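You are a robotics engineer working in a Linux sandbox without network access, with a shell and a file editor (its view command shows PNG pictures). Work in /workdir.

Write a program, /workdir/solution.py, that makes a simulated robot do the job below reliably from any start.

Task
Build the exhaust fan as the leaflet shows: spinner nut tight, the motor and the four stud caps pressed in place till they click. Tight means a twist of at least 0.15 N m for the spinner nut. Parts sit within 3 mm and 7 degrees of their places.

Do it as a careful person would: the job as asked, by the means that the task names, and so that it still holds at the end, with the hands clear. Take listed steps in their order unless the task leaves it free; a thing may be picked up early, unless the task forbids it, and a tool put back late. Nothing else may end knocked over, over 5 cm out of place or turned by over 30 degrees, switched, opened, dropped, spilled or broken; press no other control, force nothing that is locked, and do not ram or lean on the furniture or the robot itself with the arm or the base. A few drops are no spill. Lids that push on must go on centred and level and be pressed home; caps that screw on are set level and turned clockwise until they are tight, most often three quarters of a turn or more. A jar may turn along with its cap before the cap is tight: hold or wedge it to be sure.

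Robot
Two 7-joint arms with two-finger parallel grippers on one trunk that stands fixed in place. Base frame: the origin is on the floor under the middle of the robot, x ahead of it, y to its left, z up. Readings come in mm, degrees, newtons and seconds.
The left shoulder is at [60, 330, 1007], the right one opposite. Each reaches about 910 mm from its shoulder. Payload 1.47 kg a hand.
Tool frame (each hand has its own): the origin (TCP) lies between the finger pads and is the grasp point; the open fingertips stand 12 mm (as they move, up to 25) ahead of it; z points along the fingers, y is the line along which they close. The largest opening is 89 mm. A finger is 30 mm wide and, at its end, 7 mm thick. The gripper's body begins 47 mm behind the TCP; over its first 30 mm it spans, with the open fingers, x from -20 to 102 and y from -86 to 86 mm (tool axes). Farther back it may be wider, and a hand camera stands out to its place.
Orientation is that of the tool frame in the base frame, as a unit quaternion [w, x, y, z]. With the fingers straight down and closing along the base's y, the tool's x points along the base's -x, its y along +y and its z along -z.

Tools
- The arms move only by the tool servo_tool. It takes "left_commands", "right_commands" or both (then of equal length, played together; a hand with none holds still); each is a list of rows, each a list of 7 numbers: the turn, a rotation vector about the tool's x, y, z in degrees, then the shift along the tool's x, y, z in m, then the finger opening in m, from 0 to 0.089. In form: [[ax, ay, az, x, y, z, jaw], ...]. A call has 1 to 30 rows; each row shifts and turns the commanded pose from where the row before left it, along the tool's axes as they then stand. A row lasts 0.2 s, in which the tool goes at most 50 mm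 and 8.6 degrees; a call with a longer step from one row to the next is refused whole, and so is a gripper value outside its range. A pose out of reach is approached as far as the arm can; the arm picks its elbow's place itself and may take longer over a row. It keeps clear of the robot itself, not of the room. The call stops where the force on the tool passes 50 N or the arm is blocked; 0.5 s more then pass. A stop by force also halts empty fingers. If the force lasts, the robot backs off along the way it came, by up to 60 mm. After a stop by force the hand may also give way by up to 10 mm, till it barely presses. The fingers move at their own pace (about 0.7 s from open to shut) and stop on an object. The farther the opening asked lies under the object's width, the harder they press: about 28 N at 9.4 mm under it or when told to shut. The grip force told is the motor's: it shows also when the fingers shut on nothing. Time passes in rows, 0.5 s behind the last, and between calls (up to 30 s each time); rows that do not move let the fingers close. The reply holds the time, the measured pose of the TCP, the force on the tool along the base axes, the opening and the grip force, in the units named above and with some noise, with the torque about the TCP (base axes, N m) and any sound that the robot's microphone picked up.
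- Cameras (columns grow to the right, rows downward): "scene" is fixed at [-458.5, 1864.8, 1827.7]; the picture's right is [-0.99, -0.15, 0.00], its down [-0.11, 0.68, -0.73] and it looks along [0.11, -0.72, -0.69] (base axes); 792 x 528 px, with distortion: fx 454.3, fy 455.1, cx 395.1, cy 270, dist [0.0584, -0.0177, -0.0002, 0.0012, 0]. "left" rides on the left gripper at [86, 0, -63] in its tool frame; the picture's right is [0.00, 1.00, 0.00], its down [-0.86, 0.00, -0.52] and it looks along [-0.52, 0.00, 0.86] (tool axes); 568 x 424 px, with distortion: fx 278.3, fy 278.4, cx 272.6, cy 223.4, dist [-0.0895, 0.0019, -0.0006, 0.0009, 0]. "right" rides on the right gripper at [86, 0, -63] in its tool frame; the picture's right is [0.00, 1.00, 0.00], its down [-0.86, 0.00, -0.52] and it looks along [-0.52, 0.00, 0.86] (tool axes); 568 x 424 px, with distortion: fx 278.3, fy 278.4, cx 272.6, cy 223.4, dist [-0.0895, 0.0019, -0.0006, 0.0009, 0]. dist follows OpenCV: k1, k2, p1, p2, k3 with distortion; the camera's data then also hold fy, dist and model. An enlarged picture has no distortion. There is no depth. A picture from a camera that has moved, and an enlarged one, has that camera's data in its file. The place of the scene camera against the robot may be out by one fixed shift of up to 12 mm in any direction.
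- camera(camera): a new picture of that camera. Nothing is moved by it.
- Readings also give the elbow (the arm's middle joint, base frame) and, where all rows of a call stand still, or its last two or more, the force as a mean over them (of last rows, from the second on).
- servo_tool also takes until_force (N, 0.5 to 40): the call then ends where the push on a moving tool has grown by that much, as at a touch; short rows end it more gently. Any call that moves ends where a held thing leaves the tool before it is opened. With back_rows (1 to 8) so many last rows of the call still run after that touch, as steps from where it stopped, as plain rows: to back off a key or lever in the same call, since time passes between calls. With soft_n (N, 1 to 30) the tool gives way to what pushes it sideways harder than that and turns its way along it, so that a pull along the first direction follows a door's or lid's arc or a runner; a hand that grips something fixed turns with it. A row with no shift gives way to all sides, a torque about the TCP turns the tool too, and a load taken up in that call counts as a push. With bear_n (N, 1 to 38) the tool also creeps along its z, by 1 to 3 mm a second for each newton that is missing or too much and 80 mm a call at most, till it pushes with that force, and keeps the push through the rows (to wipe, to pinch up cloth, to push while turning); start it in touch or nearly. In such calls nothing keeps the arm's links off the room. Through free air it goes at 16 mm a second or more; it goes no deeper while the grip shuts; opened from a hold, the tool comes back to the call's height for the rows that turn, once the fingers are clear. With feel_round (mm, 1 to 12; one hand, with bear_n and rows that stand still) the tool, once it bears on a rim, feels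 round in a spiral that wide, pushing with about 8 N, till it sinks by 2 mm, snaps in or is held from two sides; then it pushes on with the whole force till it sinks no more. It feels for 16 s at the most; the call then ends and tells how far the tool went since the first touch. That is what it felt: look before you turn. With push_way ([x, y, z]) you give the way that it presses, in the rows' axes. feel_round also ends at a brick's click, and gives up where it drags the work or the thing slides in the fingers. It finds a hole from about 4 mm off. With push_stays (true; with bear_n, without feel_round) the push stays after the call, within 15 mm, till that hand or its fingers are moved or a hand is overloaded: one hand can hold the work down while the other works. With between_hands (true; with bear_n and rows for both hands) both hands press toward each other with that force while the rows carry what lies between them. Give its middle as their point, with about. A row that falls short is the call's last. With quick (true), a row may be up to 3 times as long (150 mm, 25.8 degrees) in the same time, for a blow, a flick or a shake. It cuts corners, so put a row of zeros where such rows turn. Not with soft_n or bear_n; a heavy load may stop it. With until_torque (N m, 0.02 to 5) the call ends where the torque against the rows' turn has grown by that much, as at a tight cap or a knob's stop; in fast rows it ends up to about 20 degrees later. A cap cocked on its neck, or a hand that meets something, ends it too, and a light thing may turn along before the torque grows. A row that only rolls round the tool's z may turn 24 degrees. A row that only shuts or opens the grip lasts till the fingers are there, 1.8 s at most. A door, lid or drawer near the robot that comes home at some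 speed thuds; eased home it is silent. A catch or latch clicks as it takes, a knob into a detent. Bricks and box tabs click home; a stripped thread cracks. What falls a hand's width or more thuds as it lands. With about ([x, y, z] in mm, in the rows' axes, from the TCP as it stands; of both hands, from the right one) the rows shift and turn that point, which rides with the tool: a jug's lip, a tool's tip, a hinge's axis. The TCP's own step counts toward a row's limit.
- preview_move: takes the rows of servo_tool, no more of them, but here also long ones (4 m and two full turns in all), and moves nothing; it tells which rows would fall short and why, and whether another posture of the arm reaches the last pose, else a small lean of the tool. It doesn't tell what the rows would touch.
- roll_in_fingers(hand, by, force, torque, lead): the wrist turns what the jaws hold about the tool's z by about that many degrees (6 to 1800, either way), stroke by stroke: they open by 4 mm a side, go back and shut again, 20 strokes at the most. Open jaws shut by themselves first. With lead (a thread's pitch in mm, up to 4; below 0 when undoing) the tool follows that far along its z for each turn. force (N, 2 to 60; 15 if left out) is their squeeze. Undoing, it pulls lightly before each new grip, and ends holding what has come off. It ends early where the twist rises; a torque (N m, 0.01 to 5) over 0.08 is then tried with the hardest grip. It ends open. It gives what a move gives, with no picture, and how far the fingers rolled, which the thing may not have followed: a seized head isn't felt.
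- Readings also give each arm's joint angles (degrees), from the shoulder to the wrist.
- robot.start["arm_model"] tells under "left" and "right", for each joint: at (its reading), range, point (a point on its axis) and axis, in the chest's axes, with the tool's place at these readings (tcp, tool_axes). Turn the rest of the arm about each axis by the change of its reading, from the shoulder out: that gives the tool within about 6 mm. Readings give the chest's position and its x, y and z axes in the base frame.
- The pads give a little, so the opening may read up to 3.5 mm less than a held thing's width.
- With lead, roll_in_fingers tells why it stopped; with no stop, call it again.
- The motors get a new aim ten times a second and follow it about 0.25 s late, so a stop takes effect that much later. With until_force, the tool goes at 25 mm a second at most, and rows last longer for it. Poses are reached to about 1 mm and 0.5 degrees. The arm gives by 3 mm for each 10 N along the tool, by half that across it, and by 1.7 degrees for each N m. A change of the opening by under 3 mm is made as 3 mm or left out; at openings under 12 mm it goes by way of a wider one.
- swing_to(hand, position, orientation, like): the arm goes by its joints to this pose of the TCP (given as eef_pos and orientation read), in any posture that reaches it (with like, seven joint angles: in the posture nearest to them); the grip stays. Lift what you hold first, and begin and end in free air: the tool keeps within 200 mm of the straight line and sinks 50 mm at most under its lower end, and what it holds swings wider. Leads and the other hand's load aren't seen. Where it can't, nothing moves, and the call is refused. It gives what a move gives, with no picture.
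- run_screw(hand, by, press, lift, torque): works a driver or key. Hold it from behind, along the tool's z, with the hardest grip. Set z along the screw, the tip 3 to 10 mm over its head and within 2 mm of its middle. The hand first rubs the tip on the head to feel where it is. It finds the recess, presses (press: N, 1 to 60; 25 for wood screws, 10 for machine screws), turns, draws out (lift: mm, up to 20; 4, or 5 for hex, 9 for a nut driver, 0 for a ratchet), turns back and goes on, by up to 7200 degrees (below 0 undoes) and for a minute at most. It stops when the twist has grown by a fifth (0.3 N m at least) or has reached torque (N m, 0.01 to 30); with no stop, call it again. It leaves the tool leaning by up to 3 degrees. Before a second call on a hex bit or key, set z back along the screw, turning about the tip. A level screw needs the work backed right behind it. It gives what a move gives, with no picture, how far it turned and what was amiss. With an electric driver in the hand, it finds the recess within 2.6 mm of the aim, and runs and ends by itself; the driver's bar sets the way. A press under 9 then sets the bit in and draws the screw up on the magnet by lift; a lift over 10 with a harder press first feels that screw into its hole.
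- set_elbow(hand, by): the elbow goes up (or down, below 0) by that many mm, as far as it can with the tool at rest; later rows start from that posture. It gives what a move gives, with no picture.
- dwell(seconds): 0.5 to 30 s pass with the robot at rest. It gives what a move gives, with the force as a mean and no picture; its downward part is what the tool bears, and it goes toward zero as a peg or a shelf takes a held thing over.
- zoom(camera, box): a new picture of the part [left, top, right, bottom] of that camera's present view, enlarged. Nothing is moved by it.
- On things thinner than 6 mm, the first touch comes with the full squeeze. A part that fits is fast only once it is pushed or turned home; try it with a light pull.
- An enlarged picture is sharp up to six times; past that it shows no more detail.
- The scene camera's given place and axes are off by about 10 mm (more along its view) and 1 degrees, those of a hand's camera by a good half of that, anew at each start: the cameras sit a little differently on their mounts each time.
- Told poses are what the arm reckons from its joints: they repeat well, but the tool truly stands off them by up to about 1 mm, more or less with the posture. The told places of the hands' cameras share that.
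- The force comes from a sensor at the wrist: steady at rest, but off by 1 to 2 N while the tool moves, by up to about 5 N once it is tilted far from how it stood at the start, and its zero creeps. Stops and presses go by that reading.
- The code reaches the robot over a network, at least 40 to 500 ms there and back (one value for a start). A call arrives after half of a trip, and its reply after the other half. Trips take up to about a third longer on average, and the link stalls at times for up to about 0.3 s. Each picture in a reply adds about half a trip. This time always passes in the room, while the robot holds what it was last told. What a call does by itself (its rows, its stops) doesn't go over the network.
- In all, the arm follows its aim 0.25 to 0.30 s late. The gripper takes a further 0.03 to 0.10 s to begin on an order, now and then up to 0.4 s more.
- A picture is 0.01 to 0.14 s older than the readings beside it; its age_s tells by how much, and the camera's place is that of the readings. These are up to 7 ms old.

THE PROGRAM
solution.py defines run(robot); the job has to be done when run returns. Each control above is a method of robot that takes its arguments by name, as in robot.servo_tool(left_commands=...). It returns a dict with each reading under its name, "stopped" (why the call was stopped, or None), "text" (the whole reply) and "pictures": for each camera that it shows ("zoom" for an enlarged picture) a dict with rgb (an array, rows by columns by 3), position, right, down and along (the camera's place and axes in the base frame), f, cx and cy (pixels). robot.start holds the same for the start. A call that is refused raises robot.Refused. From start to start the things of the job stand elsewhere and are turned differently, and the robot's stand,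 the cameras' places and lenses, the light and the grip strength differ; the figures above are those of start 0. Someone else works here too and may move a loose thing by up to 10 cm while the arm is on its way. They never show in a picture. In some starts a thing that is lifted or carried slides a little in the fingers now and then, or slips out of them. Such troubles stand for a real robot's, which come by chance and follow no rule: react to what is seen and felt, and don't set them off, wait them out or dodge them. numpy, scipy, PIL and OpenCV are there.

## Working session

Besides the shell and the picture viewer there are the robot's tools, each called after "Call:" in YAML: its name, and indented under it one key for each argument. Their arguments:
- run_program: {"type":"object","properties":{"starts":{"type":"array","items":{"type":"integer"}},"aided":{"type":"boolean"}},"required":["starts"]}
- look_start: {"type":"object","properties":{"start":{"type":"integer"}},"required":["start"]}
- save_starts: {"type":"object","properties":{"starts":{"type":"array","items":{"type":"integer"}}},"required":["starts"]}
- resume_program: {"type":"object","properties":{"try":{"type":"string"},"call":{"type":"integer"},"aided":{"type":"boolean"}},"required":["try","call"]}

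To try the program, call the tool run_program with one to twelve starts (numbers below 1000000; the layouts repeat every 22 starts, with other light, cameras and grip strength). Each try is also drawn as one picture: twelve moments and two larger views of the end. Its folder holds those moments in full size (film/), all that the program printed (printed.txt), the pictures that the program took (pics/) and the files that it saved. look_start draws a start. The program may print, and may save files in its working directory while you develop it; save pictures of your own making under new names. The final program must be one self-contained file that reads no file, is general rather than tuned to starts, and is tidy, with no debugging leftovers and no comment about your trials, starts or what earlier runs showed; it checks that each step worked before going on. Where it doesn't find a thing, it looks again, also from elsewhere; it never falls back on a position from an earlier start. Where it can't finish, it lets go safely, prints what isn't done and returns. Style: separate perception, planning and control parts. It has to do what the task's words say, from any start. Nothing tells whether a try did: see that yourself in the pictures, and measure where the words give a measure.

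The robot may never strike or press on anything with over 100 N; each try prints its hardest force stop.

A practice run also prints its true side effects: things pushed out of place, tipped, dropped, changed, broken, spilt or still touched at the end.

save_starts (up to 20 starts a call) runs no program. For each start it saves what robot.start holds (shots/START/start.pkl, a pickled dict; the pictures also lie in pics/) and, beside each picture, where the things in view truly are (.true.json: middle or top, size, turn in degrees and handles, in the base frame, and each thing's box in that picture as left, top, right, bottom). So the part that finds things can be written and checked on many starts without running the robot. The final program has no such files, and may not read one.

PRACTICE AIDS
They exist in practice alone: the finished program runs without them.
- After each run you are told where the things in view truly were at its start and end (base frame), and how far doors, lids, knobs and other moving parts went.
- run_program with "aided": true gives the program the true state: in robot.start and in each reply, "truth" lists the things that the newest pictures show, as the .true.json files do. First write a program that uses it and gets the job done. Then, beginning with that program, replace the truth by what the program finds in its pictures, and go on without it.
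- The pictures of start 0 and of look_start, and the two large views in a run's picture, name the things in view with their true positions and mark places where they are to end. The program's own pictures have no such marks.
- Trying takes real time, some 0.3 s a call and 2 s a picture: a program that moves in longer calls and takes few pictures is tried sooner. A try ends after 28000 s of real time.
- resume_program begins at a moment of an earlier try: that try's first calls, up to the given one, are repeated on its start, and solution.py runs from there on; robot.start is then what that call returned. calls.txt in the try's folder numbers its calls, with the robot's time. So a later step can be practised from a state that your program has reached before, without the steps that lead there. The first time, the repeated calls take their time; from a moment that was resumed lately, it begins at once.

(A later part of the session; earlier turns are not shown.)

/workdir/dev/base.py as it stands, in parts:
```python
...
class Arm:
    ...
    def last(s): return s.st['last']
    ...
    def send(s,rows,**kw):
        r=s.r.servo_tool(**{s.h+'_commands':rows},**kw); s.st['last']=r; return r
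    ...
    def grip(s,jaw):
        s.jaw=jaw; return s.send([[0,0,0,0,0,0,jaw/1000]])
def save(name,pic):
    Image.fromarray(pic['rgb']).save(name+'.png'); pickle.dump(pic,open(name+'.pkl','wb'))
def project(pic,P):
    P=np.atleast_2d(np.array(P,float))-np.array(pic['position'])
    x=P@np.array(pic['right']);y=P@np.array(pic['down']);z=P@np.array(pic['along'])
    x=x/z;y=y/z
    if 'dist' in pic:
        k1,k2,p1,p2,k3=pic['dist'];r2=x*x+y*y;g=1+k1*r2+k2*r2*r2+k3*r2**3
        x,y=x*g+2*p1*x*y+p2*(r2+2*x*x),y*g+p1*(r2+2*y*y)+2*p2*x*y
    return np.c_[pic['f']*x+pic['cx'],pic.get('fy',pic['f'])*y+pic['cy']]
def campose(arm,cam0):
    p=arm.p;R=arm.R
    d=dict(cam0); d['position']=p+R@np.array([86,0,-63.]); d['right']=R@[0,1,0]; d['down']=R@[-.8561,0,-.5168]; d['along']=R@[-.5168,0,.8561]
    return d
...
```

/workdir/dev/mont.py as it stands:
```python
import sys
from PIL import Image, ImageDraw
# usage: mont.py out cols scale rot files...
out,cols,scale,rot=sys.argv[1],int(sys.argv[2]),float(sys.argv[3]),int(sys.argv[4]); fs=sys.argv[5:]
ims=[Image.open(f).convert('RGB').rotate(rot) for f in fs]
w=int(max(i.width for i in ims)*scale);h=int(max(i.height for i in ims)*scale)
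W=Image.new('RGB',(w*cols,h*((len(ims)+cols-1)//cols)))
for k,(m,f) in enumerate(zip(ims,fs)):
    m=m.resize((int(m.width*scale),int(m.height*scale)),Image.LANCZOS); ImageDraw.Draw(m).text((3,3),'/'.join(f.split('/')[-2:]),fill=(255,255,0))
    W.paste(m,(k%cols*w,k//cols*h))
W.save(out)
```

View /tmp/v.png

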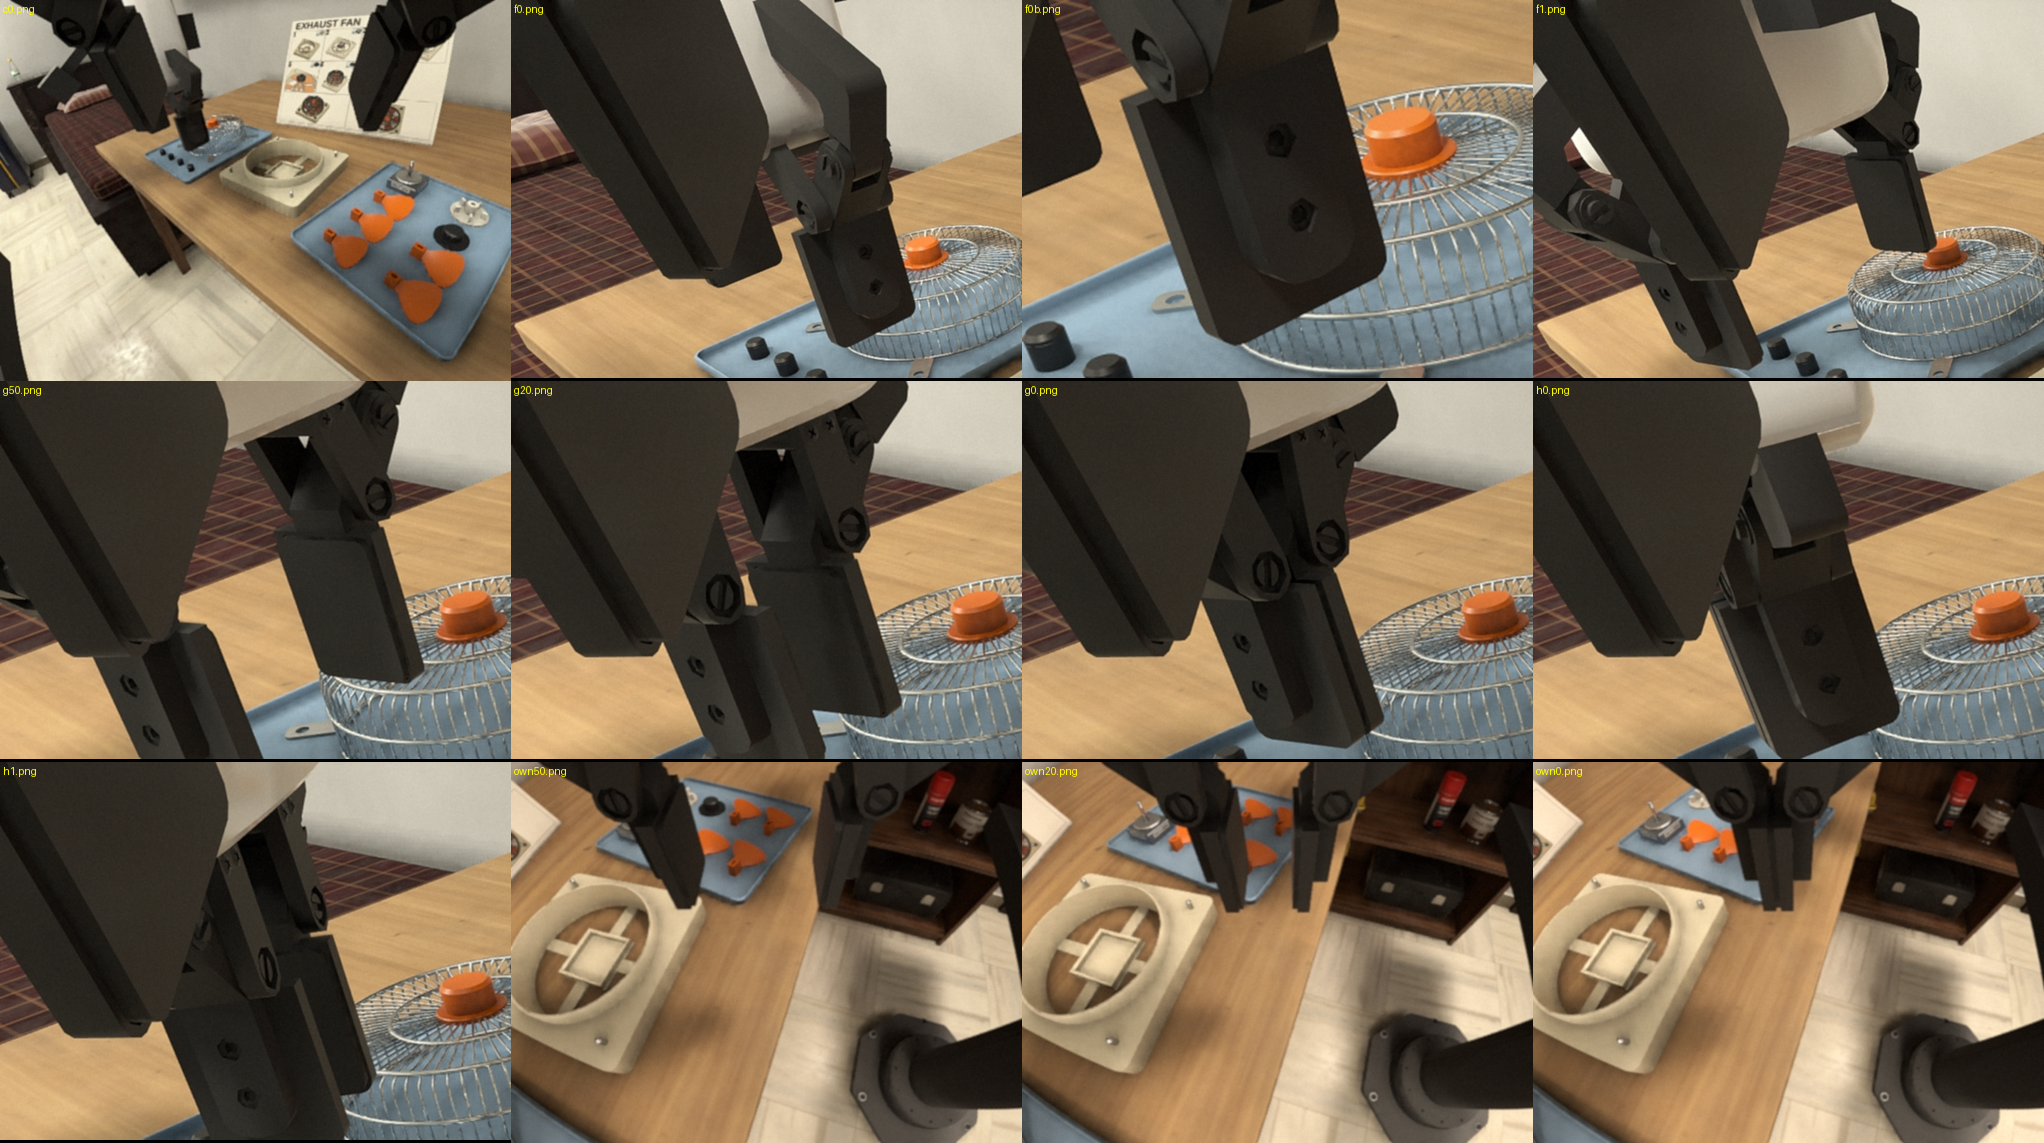

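```bash
cd /workdir; python3 -c "
from PIL import Image
fs=['runs/007_start0/film/02_6s.png','shots/1/pics/000_scene.png','shots/5/pics/000_scene.png','shots/18/pics/000_scene.png']
W=Image.new('RGB',(792*2,528*2))
for k,f in enumerate(fs):
    m=Image.open(f); print(m.size); W.paste(m.resize((792,528)),(k%2*792,k//2*528))
W.save('/tmp/v.png')"; ls runs/007_start0/film
```

```text
(640, 400)
(792, 528)
(792, 528)
(792, 528)
00_0s.png
01_0s.png
02_6s.png
03_6s.png
04_12s.png
05_12s.png
06_17s.png
07_17s.png
08_24s.png
09_24s.png
10_28s.png
11_28s.png
```

View /tmp/v.png

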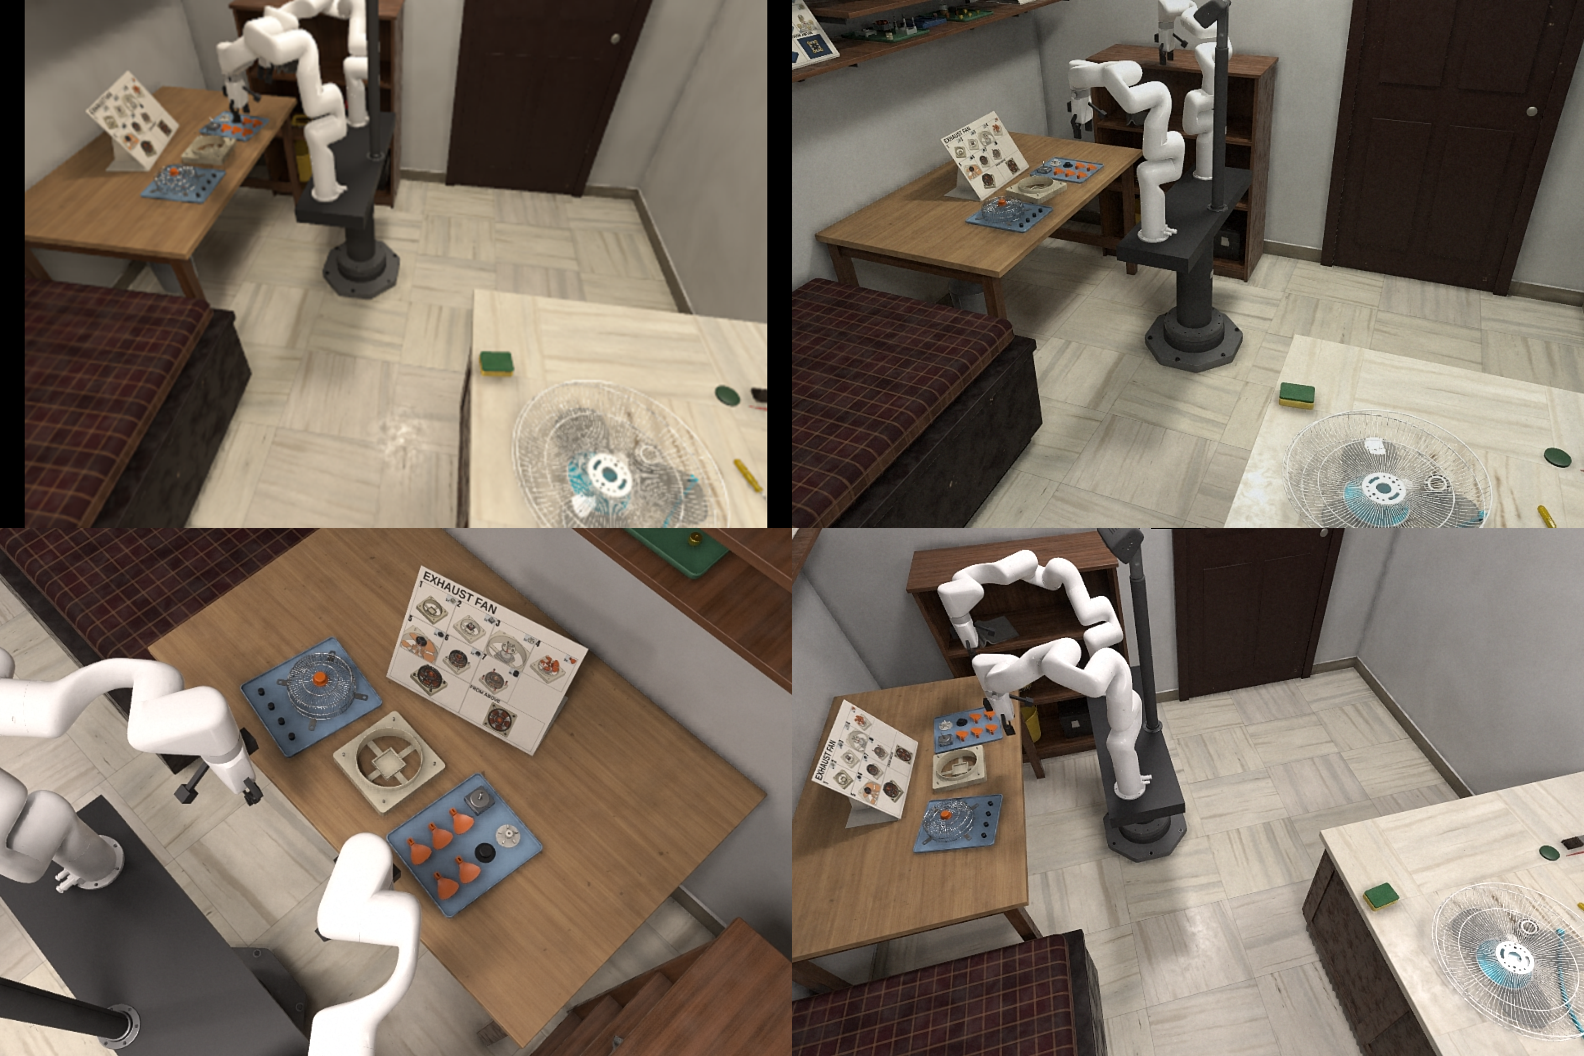

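```bash
cd /workdir; cat >> dev/base.py <<'E'
def rays(pic,uv):
    uv=np.atleast_2d(np.array(uv,float))
    x=(uv[:,0]-pic['cx'])/pic['f']; y=(uv[:,1]-pic['cy'])/pic.get('fy',pic['f'])
    if 'dist' in pic:
        q=cv2.undistortPointsIter(np.c_[x,y][:,None],np.eye(3),np.array(pic['dist'],float),None,None,(3,30,1e-10))[:,0]; x,y=q[:,0],q[:,1]
    d=x[:,None]*np.array(pic['right'])+y[:,None]*np.array(pic['down'])+np.array(pic['along'])
    return d/np.linalg.norm(d,axis=1,keepdims=True)
def onz(pic,uv,z):
    d=rays(pic,uv); c=np.array(pic['position']); return c+d*((z-c[2])/d[:,2:3])
def tri(obs):
    A=np.zeros((3,3));b=np.zeros(3)
    for pic,uv in obs:
        d=rays(pic,uv)[0]; M=np.eye(3)-np.outer(d,d); A+=M; b+=M@np.array(pic['position'])
    return np.linalg.solve(A,b)
E
python3 -c "
import sys; sys.path.insert(0,'dev')
from base import *
P=lambda s:pickle.load(open(f'shots/{s}/start.pkl','rb'))['pictures']['scene']
a=P(1)
print('foot',onz(a,[[1247-792,283],[1262-792,252]],0))
f=onz(a,[[1247-792,283]],0)[0]
for z in (1100,1150,1200,1250,1300): print(z,onz(a,[[1266-792,77],[1086-792,60]],z).round())
a=P(5); print('table',onz(a,[[148,650-528],[523,1047-528],[766,793-528]],740).round())
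for z in (1100,1200,1300): print(z,onz(a,[[600,1055-528],[738,918-528]],z).round())
a=P(18)
for z in (1100,1150,1200,1250,1300): print(z,onz(a,[[906-792,590-528],[1118-792,565-528]],z).round())
print(onz(a,[[1022-792,765-528]],0))
"
```

```text
foot [[  -95.59404132  -624.32622916     0.        ]
 [  -85.0066486  -1003.35705658     0.        ]]
1100 [[ -86. -819. 1100.]
 [ 927. -826. 1100.]]
1150 [[-131. -631. 1150.]
 [ 825. -637. 1150.]]
1200 [[-175. -442. 1200.]
 [ 723. -448. 1200.]]
1250 [[-220. -254. 1250.]
 [ 622. -260. 1250.]]
1300 [[-264.  -66. 1300.]
 [ 520.  -71. 1300.]]
table [[ 483.  741.  740.]
 [ 482. -584.  740.]
 [1315. -583.  740.]]
1100 [[ 500. -650. 1100.]
 [ 835. -664. 1100.]]
1200 [[ 477. -636. 1200.]
 [ 783. -649. 1200.]]
1300 [[ 453. -622. 1300.]
 [ 731. -634. 1300.]]
1100 [[ 818. -656. 1100.]
 [-108. -677. 1100.]]
1150 [[ 785. -553. 1150.]
 [ -98. -573. 1150.]]
1200 [[ 752. -450. 1200.]
 [ -87. -469. 1200.]]
1250 [[ 719. -347. 1250.]
 [ -77. -365. 1250.]]
1300 [[ 687. -244. 1300.]
 [ -67. -261. 1300.]]
[[ 640.95585808 -588.57009171    0.        ]]
```

```bash
cd /workdir; python3 -c "
from PIL import Image, ImageDraw
W=Image.new('RGB',(500*4,200*6))
for s in range(24):
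    m=Image.open(f'shots/{s}/pics/000_left.png').crop((0,185,500,385)); ImageDraw.Draw(m).text((3,3),str(s),fill=(255,0,0)); W.paste(m,(s%4*500,s//4*200))
W.save('/tmp/v.png')"
python3 -c "
import pickle,numpy as np
for s in range(0,24,3):
    d=pickle.load(open(f'/workdir/shots/{s}/start.pkl','rb'))
    for c in ('left','right'):
        p=d['pictures'][c]; print(s,c,p['f'],p['fy'],p['cx'],p['cy'],p['dist'],(p['position']-d[c+'_eef_pos']).round(1))
"
```

```text
0 left 278.3 278.4 272.6 223.4 [-0.0895  0.0019 -0.0006  0.0009  0.    ] [-87.1   1.5  62.9]
0 right 278.3 278.4 272.6 223.4 [-0.0895  0.0019 -0.0006  0.0009  0.    ] [-85.1   0.3  63.2]
3 left 278.3 278.4 272.6 223.4 [-0.0895  0.0019 -0.0006  0.0009  0.    ] [-85.1  -0.8  62.7]
3 right 278.3 278.4 272.6 223.4 [-0.0895  0.0019 -0.0006  0.0009  0.    ] [-87.2  -0.2  62.7]
6 left 278.3 278.4 272.6 223.4 [-0.0895  0.0019 -0.0006  0.0009  0.    ] [-87.1   0.8  62.7]
6 right 278.3 278.4 272.6 223.4 [-0.0895  0.0019 -0.0006  0.0009  0.    ] [-85.4   0.4  63.1]
9 left 278.3 278.4 272.6 223.4 [-0.0895  0.0019 -0.0006  0.0009  0.    ] [-85.3   1.5  62.6]
9 right 278.3 278.4 272.6 223.4 [-0.0895  0.0019 -0.0006  0.0009  0.    ] [-85.8  -1.3  62.8]
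12 left 278.3 278.4 272.6 223.4 [-0.0895  0.0019 -0.0006  0.0009  0.    ] [-85.1  -1.2  62.8]
12 right 278.3 278.4 272.6 223.4 [-0.0895  0.0019 -0.0006  0.0009  0.    ] [-87.5  -0.2  63. ]
15 left 278.3 278.4 272.6 223.4 [-0.0895  0.0019 -0.0006  0.0009  0.    ] [-87.6   0.9  63. ]
15 right 278.3 278.4 272.6 223.4 [-0.0895  0.0019 -0.0006  0.0009  0.    ] [-85.4   0.5  62.7]
18 left 278.3 278.4 272.6 223.4 [-0.0895  0.0019 -0.0006  0.0009  0.    ] [-87.4   1.5  62.8]
18 right 278.3 278.4 272.6 223.4 [-0.0895  0.0019 -0.0006  0.0009  0.    ] [-84.6   0.   63.2]
21 left 278.3 278.4 272.6 223.4 [-0.0895  0.0019 -0.0006  0.0009  0.    ] [-87.2   0.9  62.8]
21 right 278.3 278.4 272.6 223.4 [-0.0895  0.0019 -0.0006  0.0009  0.    ] [-84.9   0.2  63.2]
```

View /tmp/v.png

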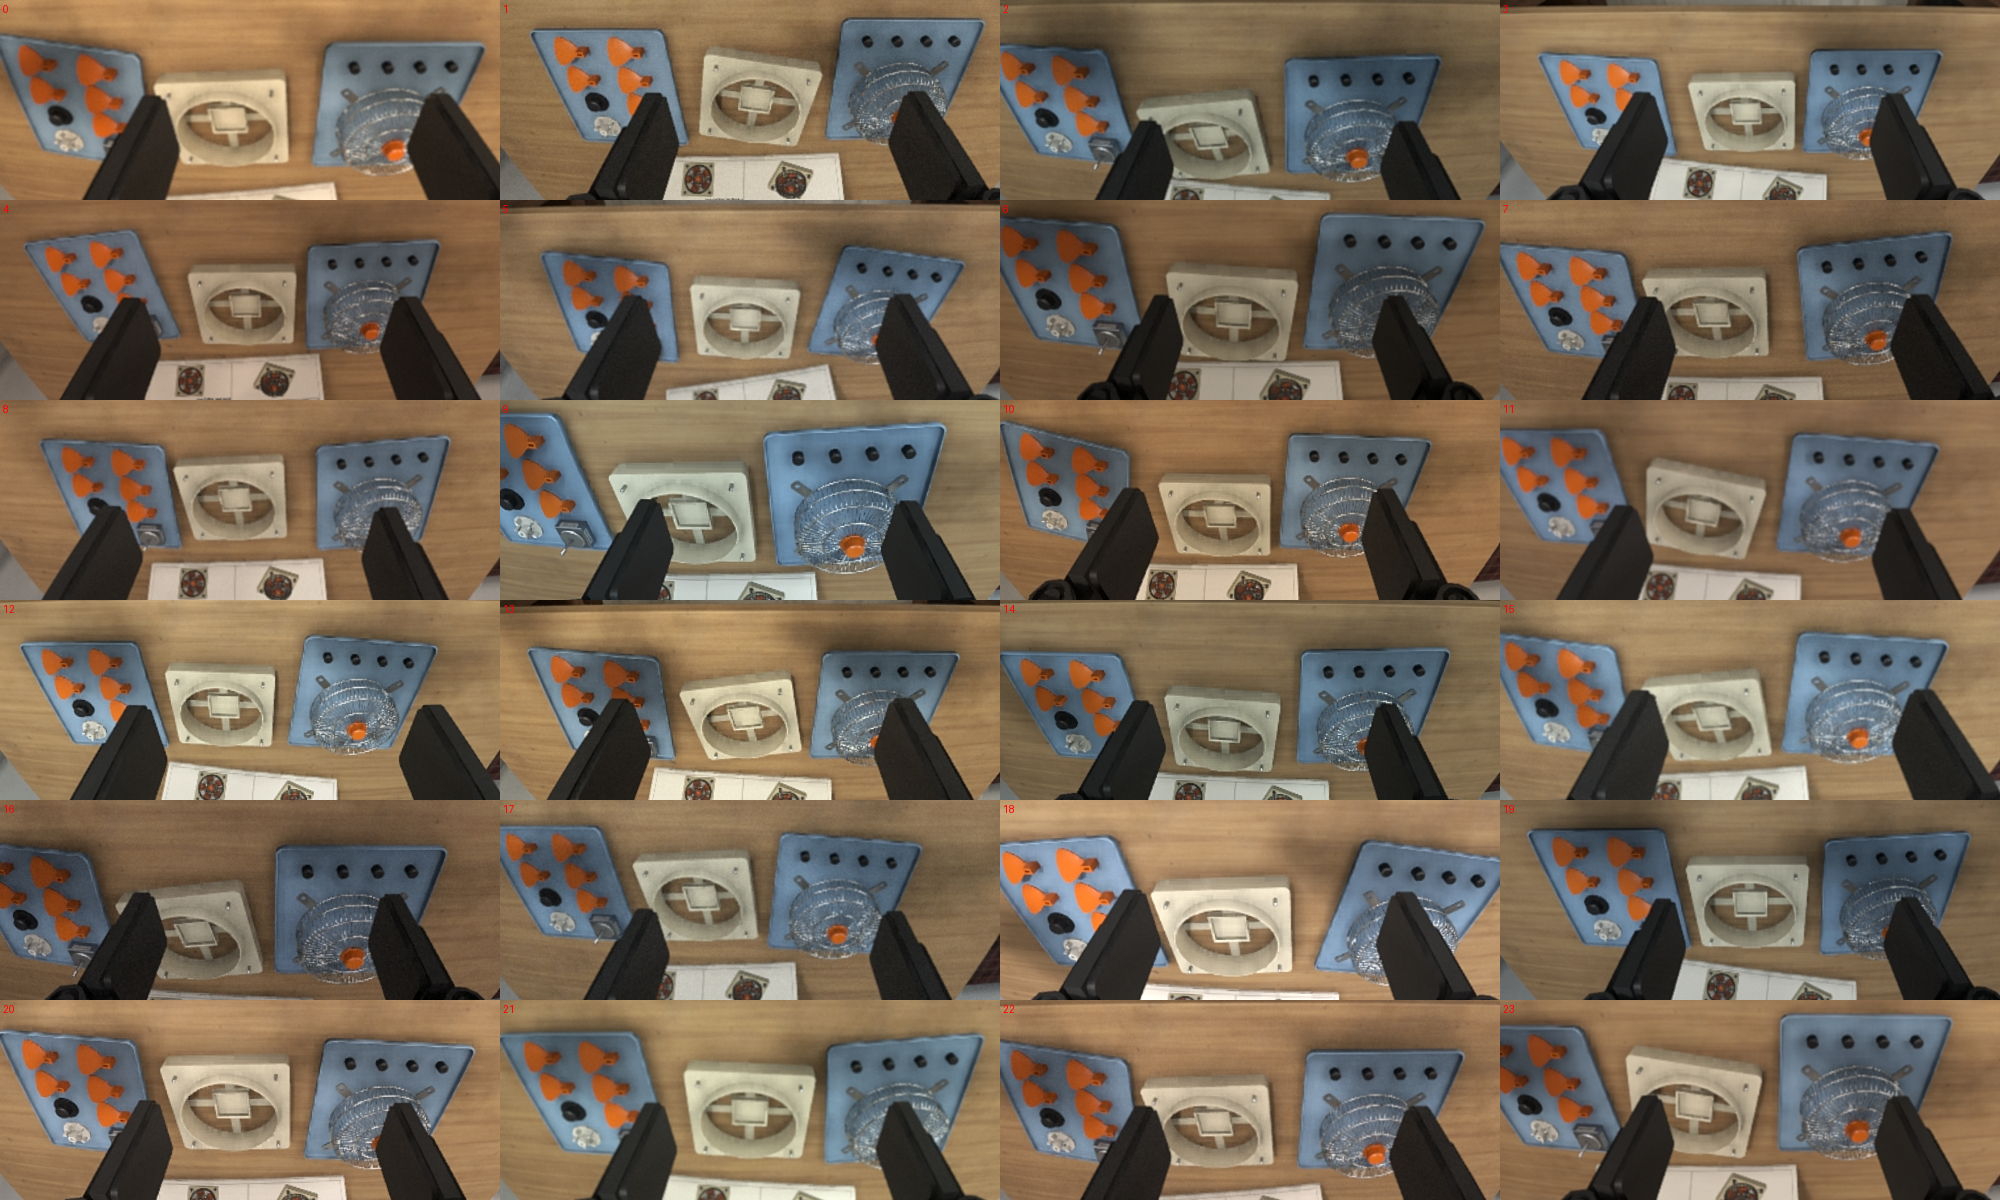

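```bash
cd /workdir; cat > dev/base2.py <<'E'
from base import *
def HT(h,t):
    h,t=np.radians(h),np.radians(t); e=np.array([np.cos(h),np.sin(h),0]); u=np.array([0,0,1.])
    x=e*np.cos(t)+u*np.sin(t); z=e*np.sin(t)-u*np.cos(t); return np.c_[x,np.cross(z,x),z]
CAMP=np.array([86,0,-63.]); CAMA=np.array([-.5168,0,.8561])
class Arm2(Arm):
    def __init__(s,robot,hand,st):
        super().__init__(robot,hand,st); s.hd=-180. if hand=='left' else 180.; s.t=0.; s.log=st.setdefault('log',[])
    def to(s,p=None,h=None,t=None,jaw=None,step=40.,**kw):
        p=s.p if p is None else np.array(p,float); h=s.hd if h is None else h; t=s.t if t is None else t
        if jaw is not None: s.jaw=jaw
        n=int(max(1,np.ceil(np.linalg.norm(p-s.p)/step),np.ceil(np.hypot(h-s.hd,t-s.t)/7)))
        rows=[];pc,Rc=s.p,s.R
        for i in range(1,n+1):
            a=i/n; pn=s.p+(p-s.p)*a; Rn=HT(s.hd+(h-s.hd)*a,s.t+(t-s.t)*a)
            rows.append([float(x) for x in [*np.degrees(Rot.from_matrix(Rc.T@Rn).as_rotvec()),*(Rc.T@(pn-pc)/1000),s.jaw/1000]]); pc,Rc=pn,Rn
        for i in range(0,n,30):
            r=s.send(rows[i:i+30],**kw)
            if r['stopped']: break
        s.hd,s.t=h,t
        e=np.linalg.norm(s.p-p)
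        if e>2 or r['stopped']: print('SHORT',s.h,p.round(),h,t,round(e,1),r['stopped'],r[s.h+'_joint angles'])
        return r
    def view(s,P,d,h,t):
        R=HT(h,t); return s.to(np.array(P,float)-R@CAMA*d-R@CAMP,h,t)
    def shot(s,tag,P=None,half=None,box=None):
        if P is not None:
            c=campose(s,s.r.start['pictures'][s.h]); u,v=project(c,P)[0]
            d=np.linalg.norm(np.array(P)-c['position']); w=max(47,half/d*c['f']); h=w*424/568
            u=np.clip(u,w,568-w); v=np.clip(v,h,424-h); box=[int(u-w),int(v-h),int(u+w),int(v+h)]
        r=s.r.camera(camera=s.h) if box is None else s.r.zoom(camera=s.h,box=box)
        pic=dict(list(r['pictures'].values())[0]); pic.update(tag=tag,hand=s.h,tp=s.p,tR=s.R,jaw=s.last[s.h+'_finger_gap'],box=box,q=s.last[s.h+'_joint angles'],keys=list(r.keys()))
        s.log.append(pic); Image.fromarray(pic['rgb']).save(f'{len(s.log)-1:03d}_{tag}.png'); return pic
def dump(st): pickle.dump(st['log'],open('log.pkl','wb'))
E
cat > solution.py <<'E'
import sys; sys.path.insert(0,'/workdir/dev')
from base2 import *
def run(robot):
    st={'last':robot.start}
    L=Arm2(robot,'left',st); R=Arm2(robot,'right',st)
    R.to([480,-250,1000],20,20); print(R.last['text'])
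    V=[598,-91,753]
    for h,t in [(20,30),(-60,0),(-130,0),(100,0),(170,0),(-90,50),(90,50),(0,60),(30,-15),(-100,-20),(100,-20)]:
        R.view(V,190,h,t); R.shot('vane',V,48); print(R.last['right_joint angles'],R.last['right_elbow'])
    R.to([450,-350,1000],20,20)
    L.to([560,200,1000],-20,30)
    F=[702,104,765]
    L.view(F,330,-20,31); L.shot('over')
    for j in (89,60,30,10,0):
        L.grip(j); L.shot(f'fing{j}',box=[110,200,440,424]); 
        L.shot(f'fingz{j}',box=[130,240,300,367]); L.shot(f'fingz{j}',box=[250,240,420,367])
    L.grip(89)
    for h,t in [(-20,31),(-110,0),(-170,0),(70,0),(140,0),(-20,60),(-110,40),(70,40)]:
        L.view(F,260,h,t); L.shot('frame',F,170); L.shot('seat',[702,104,750],60); print(L.last['left_joint angles'],L.last['left_elbow'])
    dump(st)
E
```

```text
(no output)
```

Call:
run_program:
  starts: [0]

```text
start 0: the program ran to its end; ended at 152 s after 75 calls; force stops 0; side effects: none; picture: runs/008_start0/film.png
truly, at the start (base frame, mm): exhaust fan frame middle [702.0, 104.0, 762.0], turned -87.0 degrees; blade hub middle [772.0, -217.0, 755.0], turned -99.0 degrees; orange fan vane middle [598.0, -91.0, 753.0], turned -99.0 degrees; orange fan vane middle [582.0, -190.0, 753.0], turned -99.0 degrees; orange fan vane middle [659.0, -101.0, 753.0], turned -99.0 degrees; orange fan vane middle [643.0, -200.0, 753.0], turned -99.0 degrees; orange fan vane middle [720.0, -111.0, 753.0], turned -99.0 degrees; wire guard middle [723.0, 374.0, 776.0], turned -90.0 degrees; square motor middle [789.0, -112.0, 772.0], turned -99.0 degrees; spinner nut middle [705.0, -206.0, 753.0], turned -99.0 degrees; stud cap middle [591.0, 449.0, 751.0], turned -90.0 degrees; stud cap middle [591.0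, 399.0, 751.0], turned -90.0 degrees; stud cap middle [591.0, 349.0, 751.0], turned -90.0 degrees; stud cap middle [591.0, 299.0, 751.0], turned -90.0 degrees; vane tray middle [689.0, -155.0, 747.0], turned -99.0 degrees; guard tray middle [691.0, 374.0, 746.0], turned -90.0 degrees
truly, at the end (base frame, mm): exhaust fan frame middle [702.0, 104.0, 762.0], turned -87.0 degrees; blade hub middle [772.0, -217.0, 755.0], turned -99.0 degrees; orange fan vane middle [598.0, -91.0, 753.0], turned -99.0 degrees; orange fan vane middle [582.0, -190.0, 753.0], turned -99.0 degrees; orange fan vane middle [659.0, -101.0, 753.0], turned -99.0 degrees; orange fan vane middle [643.0, -200.0, 753.0], turned -99.0 degrees; orange fan vane middle [720.0, -111.0, 753.0], turned -99.0 degrees; wire guard middle [723.0, 374.0, 776.0], turned -90.0 degrees; square motor middle [789.0, -112.0, 772.0], turned -99.0 degrees; spinner nut middle [705.0, -206.0, 753.0], turned -99.0 degrees; stud cap middle [591.0, 449.0, 751.0], turned -90.0 degrees; vane tray middle [689.0, -155.0, 747.0], turned -99.0 degrees; exhaust fan leaflet middle [1032.0, 117.0, 873.0], turned -80.0 degrees; guard tray middle [691.0, 374.0, 746.0], turned -90.0 degrees
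clock: 5.7
left_eef_pos: [422.4, 189.1, 1016.3]
left_orientation: [0.0, 0.0, 1.0, 0.0]
left_wrist_force: [-0.2, -0.1, 0.2]
left_moment: [0.02, -0.04, -0.01]
left_finger_gap: 88.7
left_grip_force: 0.1
left_joint angles: [38.6, -17.8, -15.3, 126.2, -4.9, 71.1, -154.4]
left_elbow: [36.0, 365.9, 1301.0]
right_eef_pos: [479.6, -250.1, 1000.1]
right_orientation: [-0.03, 0.97, 0.171, 0.172]
right_wrist_force: [-0.2, -0.1, 0.0]
right_moment: [0.04, -0.03, 0.0]
right_finger_gap: 88.7
right_grip_force: 0.0
right_joint angles: [38.1, -26.0, -26.5, 140.6, -12.5, 43.4, -0.4]
right_elbow: [7.1, -402.0, 1291.1]
right joints allow a turn about the tool's z of: [230.0, -210.0]
chest position: [0.1, 0.1, 1006.9]
chest axes: [[1.0, 0.0, 0.0], [0.0, 1.0, -0.0001], [0.0, 0.0001, 1.0]]
[44.3, 14.9, -17.8, 135.4, 11.4, 1.0, -2.9] [159.9, -254.9, 1277.1]
[56.1, 36.9, -41.5, 94.9, 27.8, 59.0, 65.3] [204.8, -176.8, 1218.0]
[67.8, 41.6, -55.9, 97.7, 38.8, 61.9, 129.2] [182.1, -145.8, 1206.1]
[37.0, 30.7, -14.2, 95.3, 8.4, 55.1, -80.2] [221.8, -224.1, 1232.9]
[24.8, 27.6, -0.1, 99.3, 0.0, 53.1, -145.3] [224.9, -254.1, 1242.0]
SHORT right [598. -22. 826.] -90 50 2.4 None [50.1, 83.1, -39.1, 18.3, -2.1, 109.1, 118.7]
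[50.1, 83.1, -39.1, 18.3, -2.1, 109.1, 118.7] [275.0, -124.1, 1002.1]
[21.6, 73.2, -51.8, 67.4, -82.9, -94.8, 49.6] [345.1, -261.0, 1060.0]
[88.6, 45.3, -40.6, 144.2, 40.6, -39.5, 25.3] [100.0, -95.0, 1184.8]
[32.6, 54.3, -15.3, 55.0, 10.2, 86.8, -10.1] [292.9, -197.2, 1137.0]
[43.7, 25.5, -31.6, 111.4, 45.1, 46.3, 84.2] [199.0, -234.9, 1251.9]
[40.1, 39.4, -7.4, 82.5, -14.7, 67.6, -59.5] [237.1, -190.0, 1199.9]
[21.5, 17.9, -2.2, 113.9, 1.6, 17.0, -1.5] [190.9, 281.1, 1270.0]
[17.2, 49.4, 13.1, 52.1, -10.3, 79.5, -82.7] [300.9, 242.8, 1158.9]
[5.0, 38.3, 24.7, 73.3, -15.6, 71.9, -140.3] [276.1, 289.0, 1207.3]
[22.9, 49.7, -15.7, 52.0, 12.3, 79.4, 80.7] [301.1, 244.0, 1158.0]
[38.1, 38.8, -30.5, 74.2, 19.6, 72.3, 147.4] [248.0, 216.1, 1207.1]
[71.4, 42.2, -64.1, 141.4, -26.7, -54.0, 47.7] [173.0, 141.9, 1208.9]
SHORT left [724. 166. 918.] -110 40 3.3 None [-11.1, 78.9, 78.3, 23.4, -34.4, 98.7, -91.3]
[-11.1, 78.9, 78.3, 23.4, -34.4, 98.7, -91.3] [353.9, 335.1, 1052.9]
[36.7, 69.7, 8.4, 23.1, -45.8, 100.6, 107.1] [290.1, 148.9, 1060.0]
```

```bash
cd /workdir/runs/008_start0; python3 -c "
import pickle,numpy as np
from scipy.spatial.transform import Rotation as Rot
L=pickle.load(open('log.pkl','rb'))
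print(L[0]['keys'])
for i,p in enumerate(L):
    if p['tag'] in('vane','frame','over','fing60'):
        C=np.c_[p['right'],p['down'],p['along']]
        N=np.c_[[0,1,0],[-.8561,0,-.5168],[-.5168,0,.8561]]
        d=p['position']-p['tp']-p['tR']@np.array([86,0,-63.])
        print(i,p['tag'],p['tp'],d.round(1),(p['tR'].T@d).round(1),np.degrees(Rot.from_matrix(p['tR'].T@C@N.T).as_rotvec()).round(2),p['f'],p['cx'],p['cy'],p['box'],p['rgb'].shape)
"; python3 ../../dev/mont.py /tmp/v.png 4 0.9 0 0*vane.png 011*.png;  python3 ../../dev/mont.py /tmp/v2.png 3 1 0 01[2-9]*.png 020*.png 02[456]*.png
```

```text
['stopped', 'text', '3.97 times; it has an f, cx and cy of its own', 'pictures']
0 vane [ 561.5 -104.6  845. ] [ 0.6  0.6 -0.2] [ 0.5 -0.3  0.5] [ 0.02  0.02 -0.14] 1105.7 288.6 213.9 [201, 170, 342, 275] (421, 568, 3)
1 vane [ 603.6 -101.1  853. ] [1.4 0.1 0. ] [ 0.7 -1.3 -0. ] [-0.02  0.01 -0.05] 1105.7 288.6 218.2 [201, 169, 342, 274] (421, 568, 3)
2 vane [ 590.3 -100.9  852.7] [1.2 0.7 0.1] [-1.3 -0.5 -0.1] [0.12 0.01 0.  ] 1105.7 284.5 213.9 [202, 170, 343, 275] (421, 568, 3)
3 vane [595.6 -79.  853.2] [ 1.3  1.  -0.3] [0.8 1.5 0.3] [ 0.07 -0.04  0.02] 1111.3 284.5 216.1 [202, 170, 343, 274] (421, 568, 3)
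4 vane [586.  -88.5 852.3] [ 1.2  0.2 -0.3] [-1.2  0.4  0.3] [-0.01  0.06  0.12] 1096.0 288.6 212.1 [201, 170, 342, 276] (421, 568, 3)
5 vane [596.  -23.8 826.5] [ 1.3  0.1 -0.3] [-0.2 -1.3  0.3] [-0.06  0.09  0.04] 1096.0 264.6 219.9 [207, 168, 348, 274] (421, 568, 3)
6 vane [ 597.4 -159.9  827. ] [ 2.   0.4 -0. ] [0.2 2.  0.3] [-0.06 -0.11  0.12] 1116.9 282.5 216.1 [203, 170, 343, 274] (421, 568, 3)
7 vane [518.3 -91.9 814.2] [1.9 1.  0.1] [ 1.  -1.   1.6] [-0.13  0.03 -0.13] 1107.0 292.6 209.9 [200, 171, 341, 276] (421, 568, 3)
8 vane [630.7 -72.  845.8] [ 1.4  0.3 -0.8] [1.5 0.4 0.4] [ 0.01 -0.08  0.09] 1107.0 288.7 209.9 [201, 171, 342, 276] (421, 568, 3)
9 vane [ 590.4 -135.3  842.6] [ 1.5 -0.4 -0.3] [ 0.2 -1.5  0.3] [ 0.    0.03 -0.08] 1105.7 280.5 213.9 [203, 170, 344, 275] (421, 568, 3)
10 vane [589.4 -46.3 842.2] [ 1.1  0.7 -0. ] [ 0.4  1.2 -0.2] [-0.   -0.02 -0.15] 1096.0 280.5 212.1 [203, 170, 344, 276] (421, 568, 3)
11 over [664.1 117.8 996.5] [-2.   1.6  0.1] [-2.  -0.8 -1.3] [-0.15  0.25 -0.  ] 278.3 272.6 223.4 None (424, 568, 3)
15 fing60 [663.5 117.8 996.7] [-0.9  1.3 -0.4] [-1.3 -0.9 -0.4] [ 0.05 -0.08 -0.08] 434.1 280.4 56.6 [110, 200, 440, 424] (421, 568, 3)
27 frame [663.7 118.1 927.8] [-1.1  1.4 -0.6] [-1.6 -0.9 -0.2] [ 0.01 -0.05  0.03] 403.4 284.0 209.9 [92, 88, 454, 359] (421, 568, 3)
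29 frame [685.3  58.4 923.8] [-0.8  1.1  0. ] [-0.7  1.2 -0. ] [-0.04 -0.01 -0.12] 401.3 284.9 210.8 [90, 87, 455, 359] (421, 568, 3)
31 frame [654.   95.4 924.3] [-0.9  1.1 -0.2] [0.7 1.2 0.2] [-0.03 -0.04 -0.15] 401.6 284.0 209.1 [91, 88, 455, 360] (421, 568, 3)
33 frame [718.8 150.  924.4] [-1.   1.6 -0.5] [ 1.1 -1.5  0.5] [ 0.01 -0.03  0.07] 401.0 287.4 210.8 [89, 87, 453, 359] (421, 568, 3)
35 frame [665.4 135.8 924.6] [-0.9  1.6 -0.3] [1.7 0.7 0.3] [0.13 0.01 0.12] 401.3 286.6 210.8 [90, 87, 453, 359] (421, 568, 3)
37 frame [593.9 142.4 886.8] [-0.3  1.7 -0.3] [-0.7 -1.5 -0.6] [-0.02 -0.14 -0.05] 402.9 286.5 211.5 [90, 87, 453, 358] (421, 568, 3)
39 frame [721.9 164.6 916.4] [-0.8  1.1  0.4] [-0.3  1.1 -0.8] [ 0.06 -0.06  0.03] 399.2 287.4 206.6 [88, 89, 454, 362] (421, 568, 3)
41 frame [678.3  42.5 917.8] [-0.2  2.7 -0.3] [ 1.7 -1.1  1.9] [ 0.11 -0.16 -0.02] 401.6 283.1 212.4 [91, 86, 456, 358] (421, 568, 3)
```

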